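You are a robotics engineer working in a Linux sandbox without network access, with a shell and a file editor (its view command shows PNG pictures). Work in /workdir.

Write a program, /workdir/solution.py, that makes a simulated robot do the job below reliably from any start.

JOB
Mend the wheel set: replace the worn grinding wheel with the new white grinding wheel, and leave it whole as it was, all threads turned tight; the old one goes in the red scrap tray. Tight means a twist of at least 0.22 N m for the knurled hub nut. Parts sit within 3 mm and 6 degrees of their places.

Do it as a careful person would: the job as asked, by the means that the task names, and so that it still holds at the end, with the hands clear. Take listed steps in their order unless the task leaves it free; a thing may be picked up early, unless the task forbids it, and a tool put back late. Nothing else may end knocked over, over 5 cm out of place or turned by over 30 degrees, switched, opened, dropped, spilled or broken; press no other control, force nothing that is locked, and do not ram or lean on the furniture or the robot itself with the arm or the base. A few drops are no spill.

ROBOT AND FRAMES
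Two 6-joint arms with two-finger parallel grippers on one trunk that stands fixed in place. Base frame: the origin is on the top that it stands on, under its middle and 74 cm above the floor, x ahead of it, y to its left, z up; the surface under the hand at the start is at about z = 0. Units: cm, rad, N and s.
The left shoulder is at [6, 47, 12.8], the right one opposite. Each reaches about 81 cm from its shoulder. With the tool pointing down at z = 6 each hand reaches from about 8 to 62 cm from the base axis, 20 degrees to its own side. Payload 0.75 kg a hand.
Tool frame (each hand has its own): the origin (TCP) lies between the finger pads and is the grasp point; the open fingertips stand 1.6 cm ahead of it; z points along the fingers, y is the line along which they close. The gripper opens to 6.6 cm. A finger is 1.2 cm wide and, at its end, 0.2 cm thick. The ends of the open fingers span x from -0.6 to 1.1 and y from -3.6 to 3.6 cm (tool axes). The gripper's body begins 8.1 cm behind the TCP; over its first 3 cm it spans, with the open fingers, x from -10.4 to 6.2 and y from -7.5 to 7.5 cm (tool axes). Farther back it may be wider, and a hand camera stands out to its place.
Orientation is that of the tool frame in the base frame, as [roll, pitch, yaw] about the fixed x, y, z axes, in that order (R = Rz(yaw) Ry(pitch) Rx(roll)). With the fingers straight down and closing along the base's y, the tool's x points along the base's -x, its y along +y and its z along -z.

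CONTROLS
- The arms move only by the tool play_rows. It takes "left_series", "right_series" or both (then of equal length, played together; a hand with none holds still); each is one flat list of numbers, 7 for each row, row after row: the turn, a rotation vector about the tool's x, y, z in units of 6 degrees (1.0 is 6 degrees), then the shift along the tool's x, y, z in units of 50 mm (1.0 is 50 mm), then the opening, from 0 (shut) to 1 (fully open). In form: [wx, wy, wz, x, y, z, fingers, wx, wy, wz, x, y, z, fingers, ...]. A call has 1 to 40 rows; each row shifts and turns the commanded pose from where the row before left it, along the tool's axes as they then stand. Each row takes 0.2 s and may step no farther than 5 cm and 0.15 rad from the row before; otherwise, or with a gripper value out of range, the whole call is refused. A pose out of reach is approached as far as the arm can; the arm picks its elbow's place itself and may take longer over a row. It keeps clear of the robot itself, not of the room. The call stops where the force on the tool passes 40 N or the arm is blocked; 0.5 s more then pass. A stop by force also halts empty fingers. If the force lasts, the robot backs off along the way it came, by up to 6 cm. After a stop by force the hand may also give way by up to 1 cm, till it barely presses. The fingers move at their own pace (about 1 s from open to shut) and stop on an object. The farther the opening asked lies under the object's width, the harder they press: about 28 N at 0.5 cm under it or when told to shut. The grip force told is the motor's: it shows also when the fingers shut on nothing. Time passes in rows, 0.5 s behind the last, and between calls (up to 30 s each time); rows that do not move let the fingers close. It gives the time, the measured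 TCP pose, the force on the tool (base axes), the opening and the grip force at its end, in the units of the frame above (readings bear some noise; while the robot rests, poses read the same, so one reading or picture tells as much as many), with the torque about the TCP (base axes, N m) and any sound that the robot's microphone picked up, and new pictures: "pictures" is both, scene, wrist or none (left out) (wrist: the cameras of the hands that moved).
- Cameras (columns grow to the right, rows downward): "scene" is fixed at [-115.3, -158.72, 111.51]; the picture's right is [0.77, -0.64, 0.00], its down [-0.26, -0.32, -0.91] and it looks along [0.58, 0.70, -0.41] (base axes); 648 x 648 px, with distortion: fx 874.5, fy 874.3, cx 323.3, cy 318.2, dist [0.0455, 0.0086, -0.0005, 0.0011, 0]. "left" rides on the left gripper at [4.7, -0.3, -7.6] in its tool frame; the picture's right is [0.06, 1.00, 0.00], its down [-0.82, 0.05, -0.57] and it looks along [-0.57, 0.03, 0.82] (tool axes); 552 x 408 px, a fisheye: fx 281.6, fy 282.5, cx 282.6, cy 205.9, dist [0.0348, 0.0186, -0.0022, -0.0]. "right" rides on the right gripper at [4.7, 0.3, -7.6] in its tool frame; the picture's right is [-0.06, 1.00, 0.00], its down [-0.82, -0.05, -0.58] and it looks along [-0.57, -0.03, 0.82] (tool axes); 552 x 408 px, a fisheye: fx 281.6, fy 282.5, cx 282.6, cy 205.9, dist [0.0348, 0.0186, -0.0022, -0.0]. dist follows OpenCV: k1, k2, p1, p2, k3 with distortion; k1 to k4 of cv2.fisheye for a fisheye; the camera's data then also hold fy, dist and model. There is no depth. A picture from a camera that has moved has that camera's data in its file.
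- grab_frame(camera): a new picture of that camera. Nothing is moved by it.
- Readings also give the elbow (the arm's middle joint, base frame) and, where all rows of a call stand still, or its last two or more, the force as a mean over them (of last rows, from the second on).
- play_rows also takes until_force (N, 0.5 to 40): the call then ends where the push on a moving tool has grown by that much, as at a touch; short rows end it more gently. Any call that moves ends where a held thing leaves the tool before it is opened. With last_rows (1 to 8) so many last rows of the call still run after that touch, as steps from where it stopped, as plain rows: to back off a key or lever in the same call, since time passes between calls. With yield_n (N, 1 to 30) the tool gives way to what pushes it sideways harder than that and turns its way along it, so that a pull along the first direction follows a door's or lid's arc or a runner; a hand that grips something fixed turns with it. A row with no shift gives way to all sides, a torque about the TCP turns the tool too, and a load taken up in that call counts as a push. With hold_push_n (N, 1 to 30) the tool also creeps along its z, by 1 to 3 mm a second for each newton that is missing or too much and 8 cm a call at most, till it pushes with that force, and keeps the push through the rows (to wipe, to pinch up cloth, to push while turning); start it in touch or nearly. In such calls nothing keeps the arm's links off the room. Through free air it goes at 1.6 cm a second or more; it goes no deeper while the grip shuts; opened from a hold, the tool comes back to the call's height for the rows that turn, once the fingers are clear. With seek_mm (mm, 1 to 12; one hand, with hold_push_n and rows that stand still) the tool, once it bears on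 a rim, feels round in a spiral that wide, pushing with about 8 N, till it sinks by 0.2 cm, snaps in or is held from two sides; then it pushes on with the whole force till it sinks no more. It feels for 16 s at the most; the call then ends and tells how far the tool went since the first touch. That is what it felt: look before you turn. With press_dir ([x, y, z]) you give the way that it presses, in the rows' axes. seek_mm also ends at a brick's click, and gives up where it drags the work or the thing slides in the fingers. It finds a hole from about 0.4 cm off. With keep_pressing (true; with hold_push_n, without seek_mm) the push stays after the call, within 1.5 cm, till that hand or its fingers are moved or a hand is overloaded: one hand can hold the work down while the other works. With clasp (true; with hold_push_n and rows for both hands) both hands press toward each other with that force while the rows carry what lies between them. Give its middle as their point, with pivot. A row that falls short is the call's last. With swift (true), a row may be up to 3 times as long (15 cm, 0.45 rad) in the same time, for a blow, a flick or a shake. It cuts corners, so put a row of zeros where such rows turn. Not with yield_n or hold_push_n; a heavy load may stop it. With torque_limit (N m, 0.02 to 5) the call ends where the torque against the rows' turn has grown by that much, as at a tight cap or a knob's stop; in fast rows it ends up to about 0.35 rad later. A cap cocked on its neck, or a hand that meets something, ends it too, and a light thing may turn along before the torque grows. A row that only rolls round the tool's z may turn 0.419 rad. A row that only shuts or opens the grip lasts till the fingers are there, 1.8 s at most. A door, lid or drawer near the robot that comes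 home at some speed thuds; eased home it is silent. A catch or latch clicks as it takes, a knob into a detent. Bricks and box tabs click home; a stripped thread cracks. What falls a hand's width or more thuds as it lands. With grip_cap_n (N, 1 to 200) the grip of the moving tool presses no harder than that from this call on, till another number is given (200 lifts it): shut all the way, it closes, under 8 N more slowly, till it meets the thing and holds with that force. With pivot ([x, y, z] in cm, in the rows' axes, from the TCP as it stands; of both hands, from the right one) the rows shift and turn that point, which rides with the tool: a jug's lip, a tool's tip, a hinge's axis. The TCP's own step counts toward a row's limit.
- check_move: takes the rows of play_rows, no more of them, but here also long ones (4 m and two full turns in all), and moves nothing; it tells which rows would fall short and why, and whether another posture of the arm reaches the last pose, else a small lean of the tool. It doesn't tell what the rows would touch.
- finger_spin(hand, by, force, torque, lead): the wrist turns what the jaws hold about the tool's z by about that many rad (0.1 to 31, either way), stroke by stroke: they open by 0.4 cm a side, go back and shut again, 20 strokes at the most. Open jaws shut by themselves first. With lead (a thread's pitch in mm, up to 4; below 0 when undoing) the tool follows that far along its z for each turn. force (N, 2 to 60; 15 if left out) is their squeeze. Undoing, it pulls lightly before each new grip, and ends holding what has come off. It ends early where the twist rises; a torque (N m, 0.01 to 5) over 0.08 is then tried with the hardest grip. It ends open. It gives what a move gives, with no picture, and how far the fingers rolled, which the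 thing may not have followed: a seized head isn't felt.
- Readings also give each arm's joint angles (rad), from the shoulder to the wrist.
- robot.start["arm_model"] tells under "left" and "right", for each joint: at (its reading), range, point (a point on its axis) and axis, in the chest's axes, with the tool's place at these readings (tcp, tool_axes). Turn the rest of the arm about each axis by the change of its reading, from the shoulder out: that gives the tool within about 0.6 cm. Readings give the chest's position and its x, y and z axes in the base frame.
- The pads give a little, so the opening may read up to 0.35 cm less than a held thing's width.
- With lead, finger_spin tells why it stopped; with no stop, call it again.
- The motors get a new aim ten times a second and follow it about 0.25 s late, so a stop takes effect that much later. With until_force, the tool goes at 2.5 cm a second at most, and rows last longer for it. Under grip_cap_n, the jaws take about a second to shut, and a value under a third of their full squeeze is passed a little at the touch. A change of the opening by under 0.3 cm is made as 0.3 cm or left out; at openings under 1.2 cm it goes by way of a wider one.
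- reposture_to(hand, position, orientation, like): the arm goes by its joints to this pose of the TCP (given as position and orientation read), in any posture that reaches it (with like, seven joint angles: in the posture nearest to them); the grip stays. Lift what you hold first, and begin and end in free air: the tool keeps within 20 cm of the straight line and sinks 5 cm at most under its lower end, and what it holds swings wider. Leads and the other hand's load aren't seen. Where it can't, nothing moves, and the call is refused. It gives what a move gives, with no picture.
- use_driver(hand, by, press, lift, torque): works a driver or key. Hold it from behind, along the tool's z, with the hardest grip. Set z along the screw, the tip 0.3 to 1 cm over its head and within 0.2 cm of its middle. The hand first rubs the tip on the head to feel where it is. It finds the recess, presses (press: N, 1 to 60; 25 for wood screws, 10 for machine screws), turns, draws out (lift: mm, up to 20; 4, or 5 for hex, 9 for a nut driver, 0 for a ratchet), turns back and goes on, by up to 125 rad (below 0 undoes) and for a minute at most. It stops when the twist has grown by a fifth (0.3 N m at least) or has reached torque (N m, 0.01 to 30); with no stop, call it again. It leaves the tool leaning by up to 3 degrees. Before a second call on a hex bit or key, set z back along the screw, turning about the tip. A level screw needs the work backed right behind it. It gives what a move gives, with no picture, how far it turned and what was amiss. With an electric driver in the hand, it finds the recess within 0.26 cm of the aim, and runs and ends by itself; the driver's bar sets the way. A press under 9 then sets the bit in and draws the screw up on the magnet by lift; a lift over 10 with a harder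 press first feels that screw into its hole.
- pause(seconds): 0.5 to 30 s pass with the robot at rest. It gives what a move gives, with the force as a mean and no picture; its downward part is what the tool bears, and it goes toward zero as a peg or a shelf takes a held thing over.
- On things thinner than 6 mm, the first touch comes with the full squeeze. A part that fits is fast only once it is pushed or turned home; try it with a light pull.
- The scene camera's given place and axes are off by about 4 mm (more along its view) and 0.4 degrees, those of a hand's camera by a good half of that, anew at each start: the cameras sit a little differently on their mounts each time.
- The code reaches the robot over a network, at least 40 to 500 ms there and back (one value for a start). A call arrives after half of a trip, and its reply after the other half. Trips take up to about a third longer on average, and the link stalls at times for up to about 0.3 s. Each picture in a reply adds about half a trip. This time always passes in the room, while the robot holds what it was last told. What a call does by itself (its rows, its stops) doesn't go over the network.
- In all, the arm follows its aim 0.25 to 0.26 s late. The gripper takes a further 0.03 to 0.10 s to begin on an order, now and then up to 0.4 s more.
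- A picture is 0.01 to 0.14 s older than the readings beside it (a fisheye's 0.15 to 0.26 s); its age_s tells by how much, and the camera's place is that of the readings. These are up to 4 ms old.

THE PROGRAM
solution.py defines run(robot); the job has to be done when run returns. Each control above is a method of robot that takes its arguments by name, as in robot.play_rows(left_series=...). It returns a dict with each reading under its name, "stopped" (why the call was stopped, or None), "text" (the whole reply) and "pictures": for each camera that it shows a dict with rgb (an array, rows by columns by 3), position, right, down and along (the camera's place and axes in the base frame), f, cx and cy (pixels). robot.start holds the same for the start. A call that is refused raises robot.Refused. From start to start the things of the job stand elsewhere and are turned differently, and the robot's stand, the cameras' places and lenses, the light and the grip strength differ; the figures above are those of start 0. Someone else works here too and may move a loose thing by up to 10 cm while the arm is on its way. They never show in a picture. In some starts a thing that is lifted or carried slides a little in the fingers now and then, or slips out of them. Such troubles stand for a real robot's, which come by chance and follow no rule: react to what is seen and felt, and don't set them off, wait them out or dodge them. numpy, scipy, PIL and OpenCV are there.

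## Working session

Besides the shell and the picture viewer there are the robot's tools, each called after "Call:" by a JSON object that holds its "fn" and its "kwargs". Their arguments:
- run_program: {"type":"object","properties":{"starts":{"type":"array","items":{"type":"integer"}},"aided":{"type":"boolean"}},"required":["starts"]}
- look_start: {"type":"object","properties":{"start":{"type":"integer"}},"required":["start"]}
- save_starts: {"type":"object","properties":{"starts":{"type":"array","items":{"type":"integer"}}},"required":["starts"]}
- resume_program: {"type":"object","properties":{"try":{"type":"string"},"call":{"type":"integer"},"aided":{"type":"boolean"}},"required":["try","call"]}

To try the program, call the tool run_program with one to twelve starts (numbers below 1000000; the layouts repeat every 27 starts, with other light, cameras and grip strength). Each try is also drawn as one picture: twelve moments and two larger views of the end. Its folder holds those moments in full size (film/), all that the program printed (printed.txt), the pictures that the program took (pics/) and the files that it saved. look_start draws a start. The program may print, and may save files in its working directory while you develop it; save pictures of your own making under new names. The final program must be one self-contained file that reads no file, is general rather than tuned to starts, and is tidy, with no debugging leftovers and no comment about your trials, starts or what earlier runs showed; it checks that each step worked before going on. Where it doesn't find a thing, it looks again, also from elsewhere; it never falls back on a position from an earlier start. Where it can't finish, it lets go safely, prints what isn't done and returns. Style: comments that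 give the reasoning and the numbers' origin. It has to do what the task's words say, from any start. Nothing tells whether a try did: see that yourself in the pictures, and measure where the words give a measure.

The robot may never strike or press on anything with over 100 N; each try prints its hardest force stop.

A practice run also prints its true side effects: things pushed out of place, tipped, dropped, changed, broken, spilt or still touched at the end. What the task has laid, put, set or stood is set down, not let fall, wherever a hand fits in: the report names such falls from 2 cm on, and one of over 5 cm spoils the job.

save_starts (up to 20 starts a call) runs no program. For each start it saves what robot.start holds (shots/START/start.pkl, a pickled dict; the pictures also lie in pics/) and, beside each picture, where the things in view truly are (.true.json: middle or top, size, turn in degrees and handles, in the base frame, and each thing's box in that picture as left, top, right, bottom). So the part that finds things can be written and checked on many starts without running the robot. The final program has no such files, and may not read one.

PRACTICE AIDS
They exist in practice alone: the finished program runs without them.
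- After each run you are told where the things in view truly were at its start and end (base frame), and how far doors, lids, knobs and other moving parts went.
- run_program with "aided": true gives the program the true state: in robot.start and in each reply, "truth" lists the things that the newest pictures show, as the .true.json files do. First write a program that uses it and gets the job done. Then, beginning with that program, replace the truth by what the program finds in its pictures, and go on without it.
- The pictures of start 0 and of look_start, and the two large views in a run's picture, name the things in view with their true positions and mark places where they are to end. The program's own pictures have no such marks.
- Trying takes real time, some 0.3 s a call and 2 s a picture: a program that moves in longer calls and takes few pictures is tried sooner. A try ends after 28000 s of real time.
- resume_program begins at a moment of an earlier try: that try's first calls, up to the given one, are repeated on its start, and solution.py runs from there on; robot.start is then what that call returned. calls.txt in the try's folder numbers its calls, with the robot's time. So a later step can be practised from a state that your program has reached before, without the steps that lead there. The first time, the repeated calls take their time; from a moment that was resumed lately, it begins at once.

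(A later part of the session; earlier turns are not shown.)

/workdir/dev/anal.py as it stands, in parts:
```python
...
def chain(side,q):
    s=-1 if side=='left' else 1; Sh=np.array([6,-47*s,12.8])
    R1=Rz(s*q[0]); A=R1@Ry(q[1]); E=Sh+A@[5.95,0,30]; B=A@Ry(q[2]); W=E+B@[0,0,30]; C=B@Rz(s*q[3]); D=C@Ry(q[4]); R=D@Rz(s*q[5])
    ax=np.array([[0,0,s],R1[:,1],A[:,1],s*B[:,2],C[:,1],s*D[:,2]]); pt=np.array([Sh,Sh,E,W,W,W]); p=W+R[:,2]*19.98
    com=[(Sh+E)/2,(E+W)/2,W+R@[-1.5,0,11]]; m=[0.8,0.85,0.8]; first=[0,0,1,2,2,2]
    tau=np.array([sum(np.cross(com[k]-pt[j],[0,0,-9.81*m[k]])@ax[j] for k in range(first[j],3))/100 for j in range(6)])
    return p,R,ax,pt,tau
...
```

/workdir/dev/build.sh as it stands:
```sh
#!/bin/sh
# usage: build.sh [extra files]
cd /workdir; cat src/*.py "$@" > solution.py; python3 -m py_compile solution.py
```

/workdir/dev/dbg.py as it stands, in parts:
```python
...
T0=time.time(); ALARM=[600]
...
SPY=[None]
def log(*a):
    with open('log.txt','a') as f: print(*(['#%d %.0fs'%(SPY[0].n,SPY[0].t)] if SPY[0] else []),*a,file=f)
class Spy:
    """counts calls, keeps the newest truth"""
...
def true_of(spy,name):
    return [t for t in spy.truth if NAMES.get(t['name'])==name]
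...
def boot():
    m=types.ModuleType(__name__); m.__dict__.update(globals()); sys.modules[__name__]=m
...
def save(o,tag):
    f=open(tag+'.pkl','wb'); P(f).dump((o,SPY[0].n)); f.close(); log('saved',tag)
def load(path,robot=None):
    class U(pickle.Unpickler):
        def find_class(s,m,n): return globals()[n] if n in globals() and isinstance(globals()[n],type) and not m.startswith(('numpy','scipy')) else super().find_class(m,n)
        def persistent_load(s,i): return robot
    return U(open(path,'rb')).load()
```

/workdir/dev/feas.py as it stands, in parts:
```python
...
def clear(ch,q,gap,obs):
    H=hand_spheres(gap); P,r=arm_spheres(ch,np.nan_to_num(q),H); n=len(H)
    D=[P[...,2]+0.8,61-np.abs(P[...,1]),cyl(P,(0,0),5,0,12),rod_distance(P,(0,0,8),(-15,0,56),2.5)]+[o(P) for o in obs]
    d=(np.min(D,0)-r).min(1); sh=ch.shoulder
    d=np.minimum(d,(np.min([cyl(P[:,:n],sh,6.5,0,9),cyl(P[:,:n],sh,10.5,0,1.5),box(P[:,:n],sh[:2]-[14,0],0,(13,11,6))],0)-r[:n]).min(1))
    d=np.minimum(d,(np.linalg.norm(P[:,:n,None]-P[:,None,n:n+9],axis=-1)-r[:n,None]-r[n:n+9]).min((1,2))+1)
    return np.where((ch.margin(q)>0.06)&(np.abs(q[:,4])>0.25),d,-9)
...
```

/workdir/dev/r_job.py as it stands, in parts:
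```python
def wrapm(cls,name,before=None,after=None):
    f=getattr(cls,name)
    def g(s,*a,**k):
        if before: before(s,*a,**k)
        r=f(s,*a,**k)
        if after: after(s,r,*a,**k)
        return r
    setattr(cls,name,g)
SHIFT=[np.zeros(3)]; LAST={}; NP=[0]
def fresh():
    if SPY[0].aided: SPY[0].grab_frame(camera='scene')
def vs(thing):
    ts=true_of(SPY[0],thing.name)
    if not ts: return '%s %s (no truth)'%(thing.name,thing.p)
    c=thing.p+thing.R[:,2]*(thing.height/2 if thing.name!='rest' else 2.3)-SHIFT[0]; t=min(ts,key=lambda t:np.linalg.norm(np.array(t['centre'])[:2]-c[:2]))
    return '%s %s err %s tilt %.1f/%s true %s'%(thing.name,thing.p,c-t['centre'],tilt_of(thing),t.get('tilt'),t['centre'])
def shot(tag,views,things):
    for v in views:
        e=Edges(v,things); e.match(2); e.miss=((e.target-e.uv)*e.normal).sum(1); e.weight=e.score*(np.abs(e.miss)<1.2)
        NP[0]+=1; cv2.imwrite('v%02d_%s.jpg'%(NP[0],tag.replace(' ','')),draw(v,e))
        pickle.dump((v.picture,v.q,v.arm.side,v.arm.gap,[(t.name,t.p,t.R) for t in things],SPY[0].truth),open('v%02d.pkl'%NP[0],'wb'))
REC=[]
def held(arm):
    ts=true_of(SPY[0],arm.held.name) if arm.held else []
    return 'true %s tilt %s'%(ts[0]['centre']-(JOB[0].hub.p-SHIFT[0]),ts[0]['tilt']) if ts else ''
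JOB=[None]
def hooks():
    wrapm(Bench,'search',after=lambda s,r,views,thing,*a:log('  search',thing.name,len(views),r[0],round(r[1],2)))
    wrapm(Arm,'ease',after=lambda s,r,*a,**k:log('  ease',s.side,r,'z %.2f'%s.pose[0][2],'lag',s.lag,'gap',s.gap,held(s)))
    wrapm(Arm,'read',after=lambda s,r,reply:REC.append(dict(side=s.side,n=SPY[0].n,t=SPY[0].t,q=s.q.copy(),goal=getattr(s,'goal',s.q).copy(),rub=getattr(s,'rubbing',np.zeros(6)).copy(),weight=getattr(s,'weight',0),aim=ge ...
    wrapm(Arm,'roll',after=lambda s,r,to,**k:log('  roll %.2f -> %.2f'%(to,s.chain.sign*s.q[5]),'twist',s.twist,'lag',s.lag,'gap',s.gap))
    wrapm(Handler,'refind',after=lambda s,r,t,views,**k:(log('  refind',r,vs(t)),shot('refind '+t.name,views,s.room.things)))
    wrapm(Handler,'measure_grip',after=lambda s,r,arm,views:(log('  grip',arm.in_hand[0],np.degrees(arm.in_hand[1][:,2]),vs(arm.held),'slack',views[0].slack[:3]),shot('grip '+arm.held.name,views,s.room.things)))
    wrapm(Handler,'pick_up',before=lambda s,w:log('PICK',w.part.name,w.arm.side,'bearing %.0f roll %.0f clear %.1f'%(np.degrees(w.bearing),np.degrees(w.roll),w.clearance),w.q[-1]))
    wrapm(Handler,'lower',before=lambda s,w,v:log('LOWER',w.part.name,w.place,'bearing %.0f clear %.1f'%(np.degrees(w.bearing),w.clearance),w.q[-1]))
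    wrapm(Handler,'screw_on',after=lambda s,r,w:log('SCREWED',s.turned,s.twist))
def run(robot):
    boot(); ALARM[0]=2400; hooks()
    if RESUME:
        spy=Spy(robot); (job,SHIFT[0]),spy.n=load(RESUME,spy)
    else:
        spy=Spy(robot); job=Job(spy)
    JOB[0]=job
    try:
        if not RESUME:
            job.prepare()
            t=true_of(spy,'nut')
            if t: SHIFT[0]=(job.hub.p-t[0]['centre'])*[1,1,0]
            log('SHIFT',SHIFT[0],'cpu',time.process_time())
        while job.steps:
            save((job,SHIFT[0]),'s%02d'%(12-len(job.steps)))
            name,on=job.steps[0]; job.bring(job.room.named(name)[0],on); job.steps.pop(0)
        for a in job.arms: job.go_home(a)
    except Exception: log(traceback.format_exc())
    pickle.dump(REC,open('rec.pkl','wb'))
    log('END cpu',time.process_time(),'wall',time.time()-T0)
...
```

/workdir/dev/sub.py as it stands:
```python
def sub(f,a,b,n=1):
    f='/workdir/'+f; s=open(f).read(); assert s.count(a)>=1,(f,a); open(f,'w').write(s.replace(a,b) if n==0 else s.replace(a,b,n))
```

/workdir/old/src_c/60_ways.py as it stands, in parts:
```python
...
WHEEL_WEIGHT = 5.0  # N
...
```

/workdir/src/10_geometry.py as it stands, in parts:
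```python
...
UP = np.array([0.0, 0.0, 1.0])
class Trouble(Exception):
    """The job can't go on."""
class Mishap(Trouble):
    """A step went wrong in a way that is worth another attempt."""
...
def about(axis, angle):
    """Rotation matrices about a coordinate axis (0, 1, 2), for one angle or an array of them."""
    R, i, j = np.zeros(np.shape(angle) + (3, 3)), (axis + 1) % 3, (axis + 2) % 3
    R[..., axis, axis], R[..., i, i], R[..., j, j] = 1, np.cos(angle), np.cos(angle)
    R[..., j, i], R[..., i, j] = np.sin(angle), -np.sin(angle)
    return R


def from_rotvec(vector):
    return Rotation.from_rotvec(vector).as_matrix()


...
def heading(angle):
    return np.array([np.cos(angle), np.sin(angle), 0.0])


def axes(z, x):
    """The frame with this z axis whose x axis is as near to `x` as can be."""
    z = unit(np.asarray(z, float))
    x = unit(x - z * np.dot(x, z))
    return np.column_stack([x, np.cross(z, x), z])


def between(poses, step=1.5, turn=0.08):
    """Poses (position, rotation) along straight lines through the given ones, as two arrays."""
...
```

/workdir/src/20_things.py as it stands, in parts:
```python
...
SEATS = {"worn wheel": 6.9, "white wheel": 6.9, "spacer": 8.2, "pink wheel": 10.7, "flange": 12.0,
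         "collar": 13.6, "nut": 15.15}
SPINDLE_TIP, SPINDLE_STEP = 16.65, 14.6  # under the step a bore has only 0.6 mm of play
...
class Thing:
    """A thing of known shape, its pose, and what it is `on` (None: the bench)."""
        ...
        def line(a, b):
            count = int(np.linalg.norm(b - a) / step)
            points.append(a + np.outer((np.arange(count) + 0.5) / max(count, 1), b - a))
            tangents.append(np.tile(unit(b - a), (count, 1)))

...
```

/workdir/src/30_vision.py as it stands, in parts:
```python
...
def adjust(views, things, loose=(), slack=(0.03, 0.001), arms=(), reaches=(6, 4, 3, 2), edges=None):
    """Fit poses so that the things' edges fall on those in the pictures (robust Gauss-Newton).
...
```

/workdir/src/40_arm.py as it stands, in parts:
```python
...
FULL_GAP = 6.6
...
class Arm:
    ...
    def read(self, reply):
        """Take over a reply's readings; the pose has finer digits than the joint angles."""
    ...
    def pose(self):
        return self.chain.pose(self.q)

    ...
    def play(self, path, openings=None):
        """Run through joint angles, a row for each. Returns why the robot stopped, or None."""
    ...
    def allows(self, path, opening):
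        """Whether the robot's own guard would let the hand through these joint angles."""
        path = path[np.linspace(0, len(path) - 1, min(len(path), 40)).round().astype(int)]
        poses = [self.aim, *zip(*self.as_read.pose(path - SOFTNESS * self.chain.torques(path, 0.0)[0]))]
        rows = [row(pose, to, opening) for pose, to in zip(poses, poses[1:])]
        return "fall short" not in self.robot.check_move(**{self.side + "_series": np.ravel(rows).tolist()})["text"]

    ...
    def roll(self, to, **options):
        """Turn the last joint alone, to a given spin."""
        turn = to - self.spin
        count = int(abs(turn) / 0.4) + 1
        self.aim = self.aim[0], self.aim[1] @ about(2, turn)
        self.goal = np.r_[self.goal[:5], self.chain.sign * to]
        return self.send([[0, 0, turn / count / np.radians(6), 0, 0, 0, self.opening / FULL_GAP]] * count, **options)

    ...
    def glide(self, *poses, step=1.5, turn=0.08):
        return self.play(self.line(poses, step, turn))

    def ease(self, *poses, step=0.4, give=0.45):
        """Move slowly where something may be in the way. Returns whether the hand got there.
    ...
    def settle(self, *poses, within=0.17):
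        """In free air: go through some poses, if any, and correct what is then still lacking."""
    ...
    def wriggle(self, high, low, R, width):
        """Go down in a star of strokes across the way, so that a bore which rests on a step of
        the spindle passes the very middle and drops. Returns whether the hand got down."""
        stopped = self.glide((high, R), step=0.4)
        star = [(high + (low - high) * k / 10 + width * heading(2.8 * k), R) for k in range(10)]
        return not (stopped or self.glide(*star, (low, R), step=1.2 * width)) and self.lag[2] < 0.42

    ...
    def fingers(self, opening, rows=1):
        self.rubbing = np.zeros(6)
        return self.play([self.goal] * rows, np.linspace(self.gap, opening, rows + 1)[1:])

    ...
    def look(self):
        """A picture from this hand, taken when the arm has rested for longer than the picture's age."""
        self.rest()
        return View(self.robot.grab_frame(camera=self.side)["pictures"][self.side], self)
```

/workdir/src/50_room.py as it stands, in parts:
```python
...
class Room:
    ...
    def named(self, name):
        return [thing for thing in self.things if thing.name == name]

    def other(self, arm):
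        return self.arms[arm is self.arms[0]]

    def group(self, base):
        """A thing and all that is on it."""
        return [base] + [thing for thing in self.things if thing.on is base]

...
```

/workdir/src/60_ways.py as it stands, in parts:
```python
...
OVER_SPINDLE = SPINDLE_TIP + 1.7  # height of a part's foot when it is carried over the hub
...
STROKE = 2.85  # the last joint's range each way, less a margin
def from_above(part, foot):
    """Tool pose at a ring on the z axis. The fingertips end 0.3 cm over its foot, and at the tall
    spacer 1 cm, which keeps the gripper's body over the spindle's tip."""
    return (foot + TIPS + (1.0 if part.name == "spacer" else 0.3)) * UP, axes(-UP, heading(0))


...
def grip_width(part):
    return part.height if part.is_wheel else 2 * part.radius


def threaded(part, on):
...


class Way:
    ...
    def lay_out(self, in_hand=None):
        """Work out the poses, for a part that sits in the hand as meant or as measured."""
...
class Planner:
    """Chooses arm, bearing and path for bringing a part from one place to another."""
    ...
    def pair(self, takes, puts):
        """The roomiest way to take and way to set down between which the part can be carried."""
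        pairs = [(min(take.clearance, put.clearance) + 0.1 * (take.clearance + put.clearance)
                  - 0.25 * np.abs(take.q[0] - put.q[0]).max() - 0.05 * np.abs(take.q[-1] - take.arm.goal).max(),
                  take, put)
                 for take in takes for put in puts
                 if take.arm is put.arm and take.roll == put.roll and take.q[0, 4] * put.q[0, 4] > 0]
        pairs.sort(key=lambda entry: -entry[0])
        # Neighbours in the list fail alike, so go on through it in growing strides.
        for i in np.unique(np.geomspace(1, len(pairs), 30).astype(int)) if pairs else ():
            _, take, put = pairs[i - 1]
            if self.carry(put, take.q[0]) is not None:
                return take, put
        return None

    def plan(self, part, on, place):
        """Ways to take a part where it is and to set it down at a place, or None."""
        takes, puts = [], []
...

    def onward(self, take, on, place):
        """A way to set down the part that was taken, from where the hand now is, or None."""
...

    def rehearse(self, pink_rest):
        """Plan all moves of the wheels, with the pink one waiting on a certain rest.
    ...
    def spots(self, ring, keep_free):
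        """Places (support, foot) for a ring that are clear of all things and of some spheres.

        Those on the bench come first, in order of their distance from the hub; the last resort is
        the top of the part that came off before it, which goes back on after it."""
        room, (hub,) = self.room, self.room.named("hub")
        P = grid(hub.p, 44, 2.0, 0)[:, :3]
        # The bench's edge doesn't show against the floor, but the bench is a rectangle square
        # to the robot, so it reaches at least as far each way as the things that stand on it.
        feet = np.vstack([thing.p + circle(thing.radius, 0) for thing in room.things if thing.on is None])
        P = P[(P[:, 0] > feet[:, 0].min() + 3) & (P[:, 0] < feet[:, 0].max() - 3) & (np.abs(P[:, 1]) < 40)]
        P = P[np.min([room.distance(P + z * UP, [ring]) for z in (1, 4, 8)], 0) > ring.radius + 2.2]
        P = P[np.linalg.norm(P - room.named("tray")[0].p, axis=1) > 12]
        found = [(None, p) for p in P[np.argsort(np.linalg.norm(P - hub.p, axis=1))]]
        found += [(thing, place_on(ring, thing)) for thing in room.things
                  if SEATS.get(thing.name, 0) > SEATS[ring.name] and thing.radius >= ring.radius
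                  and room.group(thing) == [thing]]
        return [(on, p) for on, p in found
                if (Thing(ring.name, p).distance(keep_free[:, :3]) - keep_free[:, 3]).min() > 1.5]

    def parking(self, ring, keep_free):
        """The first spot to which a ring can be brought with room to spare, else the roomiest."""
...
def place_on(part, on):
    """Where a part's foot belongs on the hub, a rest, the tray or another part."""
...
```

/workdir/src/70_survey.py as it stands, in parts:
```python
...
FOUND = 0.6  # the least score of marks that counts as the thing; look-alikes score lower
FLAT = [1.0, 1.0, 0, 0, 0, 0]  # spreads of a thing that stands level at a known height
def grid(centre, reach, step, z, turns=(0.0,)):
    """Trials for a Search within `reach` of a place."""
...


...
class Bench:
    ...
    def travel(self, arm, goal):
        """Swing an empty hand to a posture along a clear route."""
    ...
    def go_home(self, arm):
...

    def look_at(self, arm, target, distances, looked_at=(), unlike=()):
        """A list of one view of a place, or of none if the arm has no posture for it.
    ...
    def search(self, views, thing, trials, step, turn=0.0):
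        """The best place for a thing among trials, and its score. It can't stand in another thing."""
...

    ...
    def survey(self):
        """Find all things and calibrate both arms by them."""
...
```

```bash
cd /workdir; cat > /tmp/e5.py <<'EOF'
exec(open('/workdir/dev/sub.py').read())
sub('src/60_ways.py','''                  if SEATS.get(thing.name, 0) > SEATS[ring.name] and thing.radius >= ring.radius
                  and room.group(thing) == [thing]]''','''                  if SEATS.get(thing.name, 0) > SEATS[ring.name] and room.group(thing) == [thing]]''')
sub('src/60_ways.py','''        the top of the part that came off before it, which goes back on after it."""''','''        the top of a part that came off before it, and so goes back on after it."""''')
sub('src/60_ways.py','''        for i in np.unique(np.geomspace(1, len(pairs), 30).astype(int)) if pairs else ():''','''        for i in np.unique(np.geomspace(1, len(pairs), 40).astype(int)) if pairs else ():''')
EOF
python3 /tmp/e5.py
cat > src/80_handling.py <<'EOF'


# ---------------------------------------------------------------- moving a part

# The nut's twist in N m as read, which includes up to 0.1 of the wrist's friction: what is aimed at,
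# and what is still enough for the 0.22 that is asked.
TIGHT, TIGHT_ENOUGH = 0.5, 0.35


class Handler(Bench):
    """Takes parts and sets them down. A step that fails brings the hand back into free air
    and raises a Mishap."""

    def __init__(self, robot):
        super().__init__(robot)
        self.planner = Planner(self.room)
        self.way = None  # the one that is being followed
        self.watched = []  # views of the present part in the fingers; a further one is taken from elsewhere

    def refind(self, thing, views, reach=13.0):
        """Follow a thing that may have been shifted. Returns whether the views show it."""
        turn = 0.2 if thing.name == "tray" else 0.0
        step = min(thing.radius / 5, 1.5)
        trials = grid(thing.p, reach, step, thing.p[2], np.unique(turn * np.arange(-4, 5)))
        found, score = self.search(views, thing, trials, step, turn)
        if score < FOUND:
            return False
        thing.p, thing.R = found[:3], about(2, found[3]) @ thing.R
        adjust(views, self.room.things, [([thing], FLAT[:5] + [turn / 2])], reaches=(12, 8, 5, 3, 2))
        return True

    def holds(self, arm):
        """Whether the part is still between the fingers. Notes where that puts it."""
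        part, (p, R) = arm.held, arm.pose
        part.p, part.R = p + R @ arm.in_hand[0], R @ arm.in_hand[1]
        if abs(arm.gap - grip_width(part)) > 0.45:
            arm.held, arm.weight = None, 0.0
        return arm.held is not None

    def check_grip(self, way, low=False):
        """Make sure of the part. If it is lost while the hand is `low` at its place, the hand rises."""
        if not self.holds(way.arm):
            if low:
                way.arm.fingers(way.arm.gap if way.part.is_wheel else FULL_GAP)
                way.arm.glide(way.laden[0], step=0.8)
            raise Mishap(f"the {way.part.name} is not in the fingers")

    def measure_grip(self, way, views):
        """See how the part sits in the fingers, since it shifts there as it is gripped and carried."""
        self.check_grip(way)
        arm, part, things = way.arm, way.part, self.room.things
        p, R = arm.pose
        if part.is_wheel:
            trials = grid(np.zeros(3), 3.0, 0.5, 0)
            trials[:, :3] = part.p + trials[:, :3] @ part.R.T
            found, score = self.search(views, part, trials, 0.5)
            if score < FOUND:
                raise Mishap(f"the {part.name} does not show in the fingers")
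            part.p = found[:3]
            adjust(views, things, [([part], [0.5, 0.5, 0.2, 0.05, 0.05, 0])], slack=(0.15, 0.004))
        else:
            # A ring may have turned about the line between the pads, so the fit starts from several tilts.
            pads, start, fits = p + 0.8 * R[:, 2], (part.p, part.R), []
            for tilt in (0.0, -0.2, 0.2, -0.4, 0.4):
                turn = from_rotvec(tilt * R[:, 1])
                part.p, part.R = pads + turn @ (start[0] - pads), turn @ start[1]
                edges, = adjust(views, things, [([part], [0.4, 0.4, 0.3, 0.08, 0.08, 0])], reaches=(20, 12, 8, 5, 3))
                fits.append((edges.weight[edges.thing == things.index(part)].mean() * (1 - abs(tilt) / 3), part.p, part.R))
            _, part.p, part.R = max(fits, key=lambda fit: fit[0])
            # Shading on a ring's walls feigns a tilt of 2 degrees, so only a larger one is believed.
            if part.R[:, 2] @ start[1][:, 2] > np.cos(np.radians(4)):
                part.R = start[1]
                adjust(views, things, [([part], [0.4, 0.4, 0.3, 0, 0, 0])], reaches=(5, 3))
        arm.in_hand = R.T @ (part.p - p), R.T @ part.R

    def pick_up(self, way):
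        """Take a part and lift it clear. Returns False, with nothing touched, if it has been shifted."""
        self.way, arm, part = way, way.arm, way.part
        self.go_home(self.room.other(arm))
        self.travel(arm, way.q[-1])
        if part.on is not self.hub:
            if not self.refind(part, [arm.look()]):
                raise Mishap(f"the {part.name} is not where it was")
            if np.linalg.norm(part.p - way.place) > 1.0:
                return False
        way.place = part.p
        way.lay_out()
        if not arm.allows(arm.line(way.empty[::-1] + way.laden[::-1]), way.gap):
            raise Mishap(f"the robot will not let its hand go to the {part.name} that way")
        self.reach_in(way)
        if threaded(part, part.on):
            self.unscrew(way)
        self.lift(way)
        return True

    def reach_in(self, way):
        arm, (p, R) = way.arm, way.laden[-1]
        if way.gap < FULL_GAP:
            arm.fingers(way.gap)
        # Stop short first: beside a wheel's rim, or with the fingertips just over a ring. Then put
        # the tips in by only so much that a finger which lands on the part doesn't press hard.
        near = way.empty[-2::-1] if way.part.is_wheel else [(p + (way.part.height + 0.3) * UP, R)]
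        poses = list(zip(*between(near + [(p, R)], 0.5, 0.04)))
        first = next(i for i, pose in enumerate(poses) if np.linalg.norm(pose[0] - poses[0][0]) > 1.3)
        arm.settle(poses[0])
        if not (arm.ease(*poses[1:first + 1]) and arm.ease(*poses[first:])):
            arm.glide(*near[::-1], way.empty[-1], step=0.8)
            raise Mishap(f"the fingers did not get round the {way.part.name}")
        arm.settle()

    def lift(self, way):
        arm, part = way.arm, way.part
        if part.is_wheel and part.on is not self.hub:
            arm.weight = 0.3 * WHEEL_WEIGHT  # the lower finger tips the wheel up as it closes
            arm.fingers(1.5, rows=5)
        arm.fingers(0.0)
        arm.held, arm.in_hand = part, way.in_hand
        if self.holds(arm):
            arm.weight = WHEEL_WEIGHT if part.is_wheel else 0.0
            # On the spindle a short pull first, and then one of 4 cm at a time, shows a jam before it is forced.
            poses = list(zip(*between(way.laden[::-1], 0.4, 0.02)))[1:]
            stages = np.r_[0, 3, np.arange(9, len(poses) - 3, 10 if part.on is self.hub else 99), len(poses)]
            for first, last in zip(stages, stages[1:]):
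                risen = arm.ease(*poses[first:last], give=0.8)
                self.check_grip(way, low=True)
                if not risen:
                    arm.ease(way.laden[-1])
                    break
            else:
                part.on = None
                return
        part.p, part.R = way.place, np.eye(3)
        self.let_go(way)
        raise Mishap(f"the {part.name} did not come up")

    def let_go(self, way):
        """Open the fingers, at a wheel so slowly that the lower one lets it down, and draw back."""
        arm = way.arm
        arm.held, arm.weight = None, 0.4 * arm.weight
        arm.fingers(way.gap, rows=int(1.5 * max(way.gap - arm.gap, 0)) + 1 if way.part.is_wheel else 1)
        arm.weight = 0.0
        if way.part.is_wheel:
            arm.glide(*way.empty[:-1], step=0.45, turn=0.04)
        arm.glide(way.empty[-1])

    def watch(self, way):
        """Views of the part in the fingers and of its place. A hand sees a ring that it holds from
        above, but a wheel only edge on, so there the other hand has to look."""
        arm, part = way.arm, way.part
        if not part.is_wheel:
            return [arm.look()]
        arm.rest()
        arm.claim = way.q
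        try:
            views = self.look_at(self.room.other(arm), part.p - 3 * UP, (26, 34, 42),
                                 [part] + self.room.group(way.on), self.watched)
        finally:
            arm.claim = None
        self.watched += views
        return views

    def carry(self, on, place):
        """Bring the held part over its place, following a rest or tray that has been shifted.

        Returns the way to set it down and the views taken there."""
        arm, part = self.way.arm, self.way.part
        for _ in range(4):
            self.go_home(self.room.other(arm))
            way = self.planner.onward(self.way, on, place)
            if way is None:
                raise Mishap(f"no way was found to carry the {part.name} to its place")
            self.way, path = way, self.planner.carry(way, arm.goal)
            if not arm.allows(np.vstack([path[::3], way.q]), way.gap):
                raise Mishap(f"the robot will not let its hand carry the {part.name} that way")
            stopped = arm.play(path)
            self.check_grip(way)
            if stopped:
                raise Mishap(f"the {arm.side} arm was stopped: {stopped}")
            views = self.watch(way)
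            self.measure_grip(way, views)
            if on is not None and on.name in ("rest", "tray"):
                if not self.refind(on, views):
                    raise Mishap(f"the {on.name} is not where it was")
                place = place_on(part, on)
            if np.linalg.norm(place - way.place) < 1.5:
                way.place = place
                return way, views
        raise Mishap(f"the {on.name} does not stay in its place")

    def lower(self, way, views):
        """Bring the held part down to its seat. Where it catches, lift it, look again and try anew."""
        for _ in range(3):
            way.lay_out(way.arm.in_hand)
            down = self.descend(way)
            self.check_grip(way, low=True)
            if down:
                return
            way.arm.ease(way.laden[0])
            way.arm.rest()
            self.measure_grip(way, [views[0].arm.look()])
        raise Mishap(f"the {way.part.name} does not go down to its seat")

    def descend(self, way):
        arm, (top, _), (p, R) = way.arm, way.laden[0], way.laden[-1]
        # On the spindle a part can catch on the tip and on the step under the thread.
        levels = [top + (foot - OVER_SPINDLE) * UP for foot in (SPINDLE_TIP, SPINDLE_STEP)
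                  if way.on is self.hub and foot > way.place[2]]
        if arm.glide(((levels + [p])[0] + 1.2 * UP, R)):
            return False
        self.check_grip(way, low=True)
        arm.settle(within=0.17 if levels else 0.3)
        for level in levels:
            for width in (0.3, 0.5):
                passed = arm.wriggle(level + 0.15 * UP, level - 0.7 * UP, R, width)
                self.check_grip(way, low=True)
                if passed:
                    break
            else:
                return False
        if not levels:
            arm.weight *= 0.6  # the wheel's far side is borne from here on
        return arm.ease((p, R), give=0.55)

    def set_down(self, on, place):
        """Carry the held part to its place, set it down there and see that it stays."""
        way, views = self.carry(on, place)
        arm, part, place = way.arm, way.part, way.place
        self.lower(way, views)
        part.p, part.R, part.on = place, np.eye(3), on
        tight = True
        if threaded(part, on):
            arm.held = None
            tight = self.screw_on(arm)
            part.p = place = self.hub.p + SEATS["nut"] * UP
        self.let_go(way)
        if not tight:
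            raise Mishap("the nut did not run down its thread and tighten")
        if not self.refind(part, [views[0].arm.look()], reach=4.0):
            raise Mishap(f"the {part.name} does not show at its place")
        if np.linalg.norm(part.p - place) > {"hub": 0.5, "rest": 1.0, "tray": 3.5}.get(on and on.name, 2.0):
            raise Mishap(f"the {part.name} is not on its seat")
        if on is self.hub:
            part.p = place

    def grip_nut(self, arm, spin):
        """Take a new grip on the nut with the wrist turned to an end of its range."""
        arm.fingers(6.2)
        arm.roll(spin)
        # At this height the fingers have the nut wherever it is on its 6 mm of thread.
        p = self.hub.p + from_above(Thing("nut", UP), SEATS["nut"])[0]
        arm.settle((p, axes(-UP, arm.pose[1][:, 0])), within=0.2)
        arm.fingers(0.0)

    def unscrew(self, way):
        """The nut has 4 to 4.6 turns of thread; six strokes make 5.4 turns."""
        arm, spin = way.arm, way.arm.spin
        for _ in range(6):
            self.grip_nut(arm, STROKE)
            arm.roll(-STROKE)
        arm.fingers(FULL_GAP)
        arm.roll(spin)
        way.place = way.part.p = place_on(way.part, self.hub)
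        way.lay_out()
        arm.settle(way.laden[-1])

    def screw_on(self, arm):
        """Run the nut down under a light push and tighten it in small steps.

        Returns whether it got tight, and no earlier than at the end of its thread."""
        spin, turns, twist = arm.spin, 0.0, 0.0
        for _ in range(9):
            self.grip_nut(arm, -STROKE)
            p, R = arm.chain.pose(arm.goal)
            arm.glide((p - 0.25 * UP, R))
            if arm.roll(STROKE, torque_limit=0.3):
                for _ in range(12):
                    if twist < TIGHT and arm.spin < STROKE:
                        arm.roll(arm.spin + 0.06)
                        twist = max(twist, arm.twist)
            turns += (arm.spin + STROKE) / (2 * np.pi)
            if twist > TIGHT_ENOUGH:
                break
        arm.fingers(FULL_GAP)
        arm.roll(spin)
        return twist > TIGHT_ENOUGH and turns > 3.3
EOF
cat > src/90_job.py <<'EOF'


# ---------------------------------------------------------------- the job

class Job(Handler):
    """Takes the wheel set apart down to the worn wheel and builds it up again on the white one."""

    def __init__(self, robot):
        super().__init__(robot)
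        self.to_do = [(name, "aside") for name in ("nut", "collar", "flange")]
        self.to_do += [("pink wheel", "rest"), ("spacer", "aside"), ("worn wheel", "tray")]
        self.to_do += [(name, "hub") for name in ("white wheel", "spacer", "pink wheel", "flange", "collar", "nut")]
        self.rest = self.swept = None

    def prepare(self):
        """Find everything, and make sure that the wheels can be moved before anything is undone."""
        self.survey()
        most = 0.0
        for rest in self.room.named("rest"):
            if self.room.group(rest) == [rest]:
                least, swept = self.planner.rehearse(rest)
                if least > most:
                    most, self.rest, self.swept = least, rest, swept
        if not most:
            raise Trouble("the wheels cannot be moved without touching something")

    def destination(self, part, where):
        """What a part is to lie on, and the place of its foot."""
        if where == "aside":
            waiting = [np.r_[self.rest.p + 2 * UP, 7.8]] * (self.room.group(self.rest) == [self.rest])
            return self.planner.parking(part, np.vstack([self.swept] + waiting))
        on = self.rest if where == "rest" else self.room.named(where)[0]
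        return on, place_on(part, on)

    def lying_places(self, part, step):
        """Where a part may have come to lie: what it would be on, and trials for a Search there."""
        yield None, grid(self.hub.p, 45, step, 0)
        yield self.hub, grid(self.hub.p, 0, 1, [SEATS[part.name], SPINDLE_STEP, SPINDLE_TIP])
        for thing in self.room.things:
            if thing is not part and thing.name in ("tray", "rest", *SEATS):
                reach = thing.radius if thing.is_wheel or thing.name == "tray" else 1.5
                yield thing, grid(thing.p, reach, step, place_on(part, thing)[2])

    def locate(self, part):
        """Search for a part that has slipped or been shifted: first where it was, then all round."""
        room, last, views = self.room, part.p * [1, 1, 0], []
        step = min(part.radius / 5, 1.0)
        arms = sorted(self.arms, key=lambda arm: np.linalg.norm(arm.pose[0] - last))
        for attempt in range(10):
            target = last if attempt < 4 else self.hub.p + 20 * heading(2.4 * attempt)
            arm = arms[attempt % 2]
            self.go_home(room.other(arm))
            views += self.look_at(arm, target + 4 * UP, (30, 40), room.group(self.hub), views)
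            if len(views) < 2:  # it takes two views to tell a height
                continue
            finds, part.R = [], np.eye(3)
            for part.on, trials in self.lying_places(part, step):
                finds.append((*self.search(views, part, trials, step), part.on))
            found, score, part.on = max(finds, key=lambda find: find[1])
            if score >= FOUND:
                part.p = found[:3]
                self.refind(part, views, reach=1.0)
                return
        raise Trouble(f"the {part.name} is lost")

    def bring(self, part, where):
        """Move a part to its destination, trying again by other ways after each mishap."""
        self.planner.failed, self.watched, goal = [], [], None
        for _ in range(8):
            self.way = self.way if any(arm.held for arm in self.arms) else None
            try:
                if self.way is None:
                    goal = self.destination(part, where)
                    ways = self.planner.plan(part, *goal)
                    if ways is None:
                        raise Mishap(f"no way was found to move the {part.name}")
                    self.origin = part.on, part.p
                    if not self.pick_up(ways[0]):
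                        continue
                return self.set_down(*goal)
            except Mishap as mishap:
                print(f"Trying again, since {mishap}.")
                self.planner.failed += [self.way] * (self.way is not None)
            if not any(arm.held for arm in self.arms):
                self.locate(part)
                if self.has_arrived(part, where):
                    return
        raise Trouble(f"the {part.name} could not be brought to its place")

    def has_arrived(self, part, where):
        """Whether a part lies where it is wanted; the nut also has to be tightened there."""
        if part.on is None or part.on.name != where or part.name == "nut":
            return False
        miss = part.p - place_on(part, part.on)
        return abs(miss[2]) < 0.3 and np.linalg.norm(miss) < (4.0 if where == "tray" else 1.0)

    def work(self):
        self.prepare()
        while self.to_do:
            name, where = self.to_do[0]
            self.bring(self.room.named(name)[0], where)
            self.to_do.pop(0)

    def withdraw(self):
        """Put down whatever is still held, and take the hands away."""
        for arm in self.arms:
            if arm.held:
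                try:
                    self.set_down(*self.origin)
                except (Trouble, self.robot.Refused):
                    self.put_down_here(arm)
        for arm in self.arms:
            self.go_home(arm)

    def put_down_here(self, arm):
        """The last resort: lower the hand till the part rests on something, let go and draw back."""
        p, R = arm.chain.pose(arm.goal)
        for z in np.arange(p[2], 1.5, -0.8):
            if arm.held and not arm.ease((np.r_[p[:2], z], R)):
                break
        arm.held, arm.weight = None, 0.0
        arm.fingers(FULL_GAP, rows=8)
        back = arm.pose[0] - 5 * R[:, 2]
        arm.glide((back, R), (np.r_[back[:2], p[2]], R), step=0.8)


def run(robot):
    job = Job(robot)
    for stage in (job.work, job.withdraw):
        try:
            stage()
        except (Trouble, robot.Refused) as trouble:
            print(f"Stopped, since {trouble}.")
    for name, where in job.to_do:
        print(f"Not done: the {name} has still to be put {'aside' if where == 'aside' else 'on the ' + where}.")
    if not job.to_do:
        print("The white wheel is on, the nut is tight and the worn wheel lies in the scrap tray.")
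EOF
python3 - <<'EOF'
s=open('/workdir/dev/r_job.py').read()
s=s.replace("lambda s,r,arm,views:(log('  grip',arm.in_hand[0],np.degrees(arm.in_hand[1][:,2]),vs(arm.held),'slack',views[0].slack[:3]),shot('grip '+arm.held.name,views,s.room.things))","lambda s,r,w,views:(log('  grip',w.arm.in_hand[0],np.degrees(w.arm.in_hand[1][:,2]),vs(w.part),'slack',views[0].slack[:3]),shot('grip '+w.part.name,views,s.room.things))")
s=s.replace("""    wrapm(Handler,'screw_on',after=lambda s,r,w:log('SCREWED',s.turned,s.twist))
""","""    wrapm(Handler,'screw_on',after=lambda s,r,w:log('SCREWED',r))
    wrapm(Arm,'wriggle',after=lambda s,r,h,l,R,w:log('  wriggle',w,r,'z %.2f'%s.pose[0][2],'lag',s.lag,'gap',s.gap,held(s)))
    wrapm(Job,'locate',before=lambda s,p:(fresh(),log('LOCATE',vs(p))),after=lambda s,r,p:log('LOCATED',vs(p),p.on and p.on.name))
    wrapm(Job,'bring',before=lambda s,p,w:save((s,SHIFT[0]),'s%02d'%(12-len(s.to_do))))
    def prepared(job,r):
        t=true_of(SPY[0],'nut')
        if t: SHIFT[0]=(job.hub.p-t[0]['centre'])*[1,1,0]
        log('SHIFT',SHIFT[0],'cpu',time.process_time())
    wrapm(Job,'prepare',after=prepared)
    wrapm(Job,'withdraw',before=lambda s:log('WITHDRAW',s.to_do))
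""")
i=s.index('def run(robot)')
s=s[:i]+'''_run=run; _print=print
def print(*a,**k):
    if 'file' in k: return _print(*a,**k)
    log('PRINT',*a); _print(*a)
def run(robot):
    global Job
    boot(); ALARM[0]=2600; hooks(); _J=Job
    spy=Spy(robot)
    if RESUME:
        (job,SHIFT[0]),spy.n=load(RESUME,spy); _J.prepare=lambda s:None
    else: job=Job(spy)
    JOB[0]=job
    try:
        for stage in (job.work, job.withdraw):
            try: stage()
            except (Trouble, robot.Refused) as trouble: log('STOPPED',trouble,traceback.format_exc())
    except Exception: log('CRASH',traceback.format_exc())
    pickle.dump(REC,open('rec.pkl','wb'))
    log('END',job.to_do,'cpu',time.process_time(),'wall',time.time()-T0)
RESUME=None
'''
open('/workdir/dev/r_job.py','w').write(s)
EOF
sh dev/build.sh dev/dbg.py dev/r_job.py; cat dev/views.py dev/t_ring.py
```

```text
exec(open('/workdir/dev/off.py').read())
import os,types,traceback
NAMES={'pink grinding wheel':'pink wheel','white grinding wheel':'white wheel','worn grinding wheel':'worn wheel','steel flange':'flange','brass thrust collar':'collar','knurled hub nut':'nut','green wheel spacer':'spacer','wheel rest':'rest','red scrap tray':'tray','leaflet':'leaflet'}
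def load(path,robot=None):
    class U(pickle.Unpickler):
        def find_class(s,m,n): return globals()[n] if n in globals() and isinstance(globals()[n],type) and not m.startswith(('numpy','scipy')) else super().find_class(m,n)
        def persistent_load(s,i): return robot
    return U(open(path,'rb')).load()
def views(run,kind=''):
    (job,shift),_=load(run+'/s00.pkl') if os.path.exists(run+'/s00.pkl') else load(sorted(glob.glob(run+'/s??.pkl'))[0])
    for f in sorted(glob.glob(run+'/v*_%s*.jpg'%kind)):
        pic,q,side,gap,things,truth=pickle.load(open(f.split('_'+f.split('_')[-1])[0]+'.pkl','rb'))
        arm=[a for a in job.arms if a.side==side][0]; arm.q=q; arm.gap=gap
        T=[Thing(n,p,R) for n,p,R in things]; tag=f.split('_')[-1][:-4]
        th=[t for t in T if tag.endswith(t.name.replace(' ',''))][0]; job.room.things=T; job.hub=[t for t in T if t.name=='hub'][0]
        for t in T:
            if t is not job.hub and np.linalg.norm((t.p-job.hub.p)[:2])<0.6 and t.p[2]<16: t.on=job.hub
            for r in T:
                if t.is_wheel and r.name=='rest' and np.linalg.norm((t.p-r.p)[:2])<1.5 and t.p[2]<4: t.on=r
        ts=[t for t in truth if NAMES.get(t['name'])==th.name]
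        true=min([np.array(t['centre'])+shift for t in ts],key=lambda c:np.linalg.norm(c-th.p))-th.R[:,2]*(th.height/2 if th.name!='rest' else 2.3) if ts else None
        yield f,job,View(pic,arm),th,true
exec(open('/workdir/dev/views.py').read())
for run in sys.argv[1:]:
  for f,job,v,th,true in views(run,'refind'):
    if true is None: continue
    p0=th.p.copy(); out=''; R0=th.R.copy()
    for k in range(3):
        th.p=p0+np.r_[np.random.randn(2)*2,0]; th.R=R0; t=time.time()
        turn=0.2*(th.name=='tray'); step=min(th.radius/5,1.5); trials=grid(th.p,13,step,th.p[2],np.unique(turn*np.arange(-4,5)))
        found,score=job.search([v],th,trials,step,turn); th.p,th.R=found[:3],about(2,found[3])@th.R; e0=(th.p-true)[:2]; v.slack[:]=0; v.place()
        adjust([v],job.room.things,[([th],FLAT[:5]+[turn/2])],reaches=(12,8,5,3,2))
        out+=' | %.2f %s %s'%(score,e0,(th.p-true)[:2])
    far=trials[np.hypot(*(trials[:,:2]-true[:2]).T)>th.radius]
    print(f[-24:],out,'alike %.2f'%job.search([v],th,far,0.01)[1],'%.1fs'%(time.time()-t))
```

```bash
cd /workdir; python3 - <<'EOF'
exec(open('/workdir/dev/sub.py').read())
sub('src/80_handling.py','between(near + [(p, R)], 0.5, 0.04)','between(near + [(p, R)], 0.4, 0.025)')
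EOF
sh dev/build.sh dev/dbg.py dev/r_job.py
```

```text
(no output)
```

Call:
{"fn": "run_program", "kwargs": {"starts": [1,6,9,19], "aided": true}}

```text
start 1: the program ran to its end; ended at 235 s after 99 calls; force stops 0; side effects: wh nut is still touched; picture: runs/027_start1/film.png
truly, at the start (base frame, cm): white grinding wheel middle [30.0, -16.8, 4.1], turned 140.0 degrees; pink grinding wheel middle [12.0, 2.5, 11.4], turned 90.0 degrees; steel flange middle [12.0, 2.5, 12.8], turned 90.0 degrees; brass thrust collar middle [12.0, 2.5, 14.4], turned 90.0 degrees; knurled hub nut middle [12.0, 2.5, 16.2], turned 90.0 degrees; worn grinding wheel middle [12.0, 2.5, 7.6], turned 90.0 degrees; scrap top [23.3, 24.1, 0.4], turned 102.0 degrees; wheel rest middle [30.0, -16.8, 2.3], turned 115.0 degrees; red scrap tray middle [23.3, 24.1, 1.5], turned 102.0 degrees; wheel rest middle [11.0, -28.5, 2.3], turned 90.0 degrees; wheel rest middle [-3.0, -13.5, 2.3], turned 90.0 degrees
truly, at the end (base frame, cm): white grinding wheel middle [30.0, -16.8, 4.1], turned 140.0 degrees; pink grinding wheel middle [12.0, 2.5, 11.4], turned 90.0 degrees; steel flange middle [12.0, 2.5, 12.8], turned 90.0 degrees; brass thrust collar middle [12.0, 2.5, 14.4], turned 90.0 degrees; knurled hub nut middle [26.1, -3.7, 7.3], turned -96.0 degrees; worn grinding wheel middle [12.0, 2.5, 7.6], turned 90.0 degrees; scrap top [23.3, 24.1, 0.4], turned 102.0 degrees; wheel rest middle [30.0, -16.8, 2.3], turned 115.0 degrees; red scrap tray middle [23.3, 24.1, 1.5], turned 102.0 degrees; wheel rest middle [11.0, -28.5, 2.3], turned 90.0 degrees; wheel rest middle [-3.0, -13.5, 2.3], turned 90.0 degrees; leaflet middle [-19.4, 0.9, 13.3], turned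 92.0 degrees

start 6: the program ran to its end; ended at 197 s after 97 calls; force stops 0; side effects: wh nut is still touched; picture: runs/027_start6/film.png
truly, at the start (base frame, cm): white grinding wheel middle [0.8, 21.0, 4.1], turned -90.0 degrees; pink grinding wheel middle [18.0, 7.5, 11.4], turned -90.0 degrees; steel flange middle [18.0, 7.5, 12.8], turned -90.0 degrees; brass thrust collar middle [18.0, 7.5, 14.4], turned -90.0 degrees; knurled hub nut middle [18.0, 7.5, 16.2], turned -90.0 degrees; worn grinding wheel middle [18.0, 7.5, 7.6], turned -90.0 degrees; scrap top [19.8, -19.7, 0.4], turned -66.0 degrees; wheel rest middle [33.0, 23.5, 2.3], turned -90.0 degrees; wheel rest middle [19.0, 38.5, 2.3], turned -90.0 degrees; leaflet middle [54.8, 10.8, 13.3], turned -91.0 degrees; safety goggles middle [58.0, -36.5, 3.7], turned -110.0 degrees; wheel rest middle [0.8, 21.0, 2.3], turned -115.0 degrees; red scrap tray middle [19.8, -19.7, 1.5], turned -66.0 degrees
truly, at the end (base frame, cm): white grinding wheel middle [0.8, 21.0, 4.1], turned -90.0 degrees; pink grinding wheel middle [18.0, 7.5, 11.4], turned -90.0 degrees; steel flange middle [18.0, 7.5, 12.8], turned -90.0 degrees; brass thrust collar middle [18.0, 7.5, 14.4], turned -90.0 degrees; knurled hub nut middle [32.0, 1.6, 7.4], turned 90.0 degrees; worn grinding wheel middle [18.0, 7.5, 7.6], turned -90.0 degrees; scrap top [19.8, -19.7, 0.4], turned -66.0 degrees; wheel rest middle [33.0, 23.5, 2.3], turned -90.0 degrees; leaflet middle [54.8, 10.8, 13.3], turned -91.0 degrees; red scrap tray middle [19.8, -19.7, 1.5], turned -66.0 degrees; wheel rest middle [0.8, 21.0, 2.3], turned -115.0 degrees; wheel rest middle [19.0, 38.5, 2.3], turned -90.0 degrees; safety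 goggles middle [58.0, -36.5, 3.7], turned -110.0 degrees

start 9: the program ran to its end; ended at 212 s after 100 calls; force stops 0; side effects: wh nut is still touched; picture: runs/027_start9/film.png
truly, at the start (base frame, cm): white grinding wheel middle [2.1, 17.8, 4.1], turned -65.0 degrees; green wheel spacer middle [18.0, 2.5, 9.5], turned -90.0 degrees; pink grinding wheel middle [18.0, 2.5, 11.4], turned -90.0 degrees; steel flange middle [18.0, 2.5, 12.8], turned -90.0 degrees; brass thrust collar middle [18.0, 2.5, 14.4], turned -90.0 degrees; knurled hub nut middle [18.0, 2.5, 16.2], turned -90.0 degrees; worn grinding wheel middle [18.0, 2.5, 7.6], turned -90.0 degrees; scrap top [20.5, -19.2, 0.4], turned -91.0 degrees; wheel rest middle [33.0, 18.5, 2.3], turned -90.0 degrees; red scrap tray middle [20.5, -19.2, 1.5], turned -91.0 degrees; leaflet middle [52.1, -5.4, 13.3], turned -85.0 degrees; wheel rest middle [19.0, 33.5, 2.3], turned -90.0 degrees; wheel rest middle [2.1, 17.8, 2.3], turned -90.0 degrees
truly, at the end (base frame, cm): white grinding wheel middle [2.1, 17.8, 4.1], turned -65.0 degrees; green wheel spacer middle [18.0, 2.5, 9.5], turned -90.0 degrees; pink grinding wheel middle [18.0, 2.5, 11.4], turned -90.0 degrees; steel flange middle [18.0, 2.5, 12.8], turned -90.0 degrees; brass thrust collar middle [18.0, 2.5, 14.4], turned -90.0 degrees; knurled hub nut middle [32.0, -3.5, 7.1], turned 30.0 degrees; worn grinding wheel middle [18.0, 2.5, 7.6], turned -90.0 degrees; scrap top [20.5, -19.2, 0.4], turned -91.0 degrees; leaflet middle [52.1, -5.4, 13.3], turned -85.0 degrees; red scrap tray middle [20.5, -19.2, 1.5], turned -91.0 degrees; wheel rest middle [33.0, 18.5, 2.3], turned -90.0 degrees; wheel rest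 middle [19.0, 33.5, 2.3], turned -90.0 degrees; wheel rest middle [2.1, 17.8, 2.3], turned -90.0 degrees; safety goggles middle [58.0, -41.5, 3.7], turned -110.0 degrees; work gloves middle [58.2, 45.3, 1.3], turned -78.0 degrees

start 19: the program ran to its end; ended at 144 s after 60 calls; force stops 0; side effects: none; picture: runs/027_start19/film.png
truly, at the start (base frame, cm): white grinding wheel middle [15.7, -15.6, 4.1], turned 99.0 degrees; pink grinding wheel middle [12.0, 2.5, 11.4], turned 90.0 degrees; steel flange middle [12.0, 2.5, 12.8], turned 90.0 degrees; brass thrust collar middle [12.0, 2.5, 14.4], turned 90.0 degrees; knurled hub nut middle [12.0, 2.5, 16.2], turned 90.0 degrees; worn grinding wheel middle [12.0, 2.5, 7.6], turned 90.0 degrees; scrap top [8.4, 23.1, 0.4], turned 103.0 degrees; red scrap tray middle [8.4, 23.1, 1.5], turned 103.0 degrees; wheel rest middle [11.0, -28.5, 2.3], turned 90.0 degrees
truly, at the end (base frame, cm): white grinding wheel middle [15.7, -15.6, 4.1], turned 99.0 degrees; pink grinding wheel middle [12.0, 2.5, 11.4], turned 90.0 degrees; steel flange middle [12.0, 2.5, 12.8], turned 90.0 degrees; brass thrust collar middle [12.0, 2.5, 14.4], turned 90.0 degrees; knurled hub nut middle [12.0, 2.5, 16.2], turned 90.0 degrees; worn grinding wheel middle [12.0, 2.5, 7.6], turned 90.0 degrees; scrap top [8.4, 23.1, 0.4], turned 103.0 degrees; wheel rest middle [15.7, -15.6, 2.3], turned 74.0 degrees; red scrap tray middle [8.4, 23.1, 1.5], turned 103.0 degrees; wheel rest middle [-3.0, -13.5, 2.3], turned 90.0 degrees; wheel rest middle [11.0, -28.5, 2.3], turned 90.0 degrees; leaflet middle [-23.9, 3.9, 13.3], turned 86.0 degrees
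Trying again, since the fingers did not get round the nut.
```

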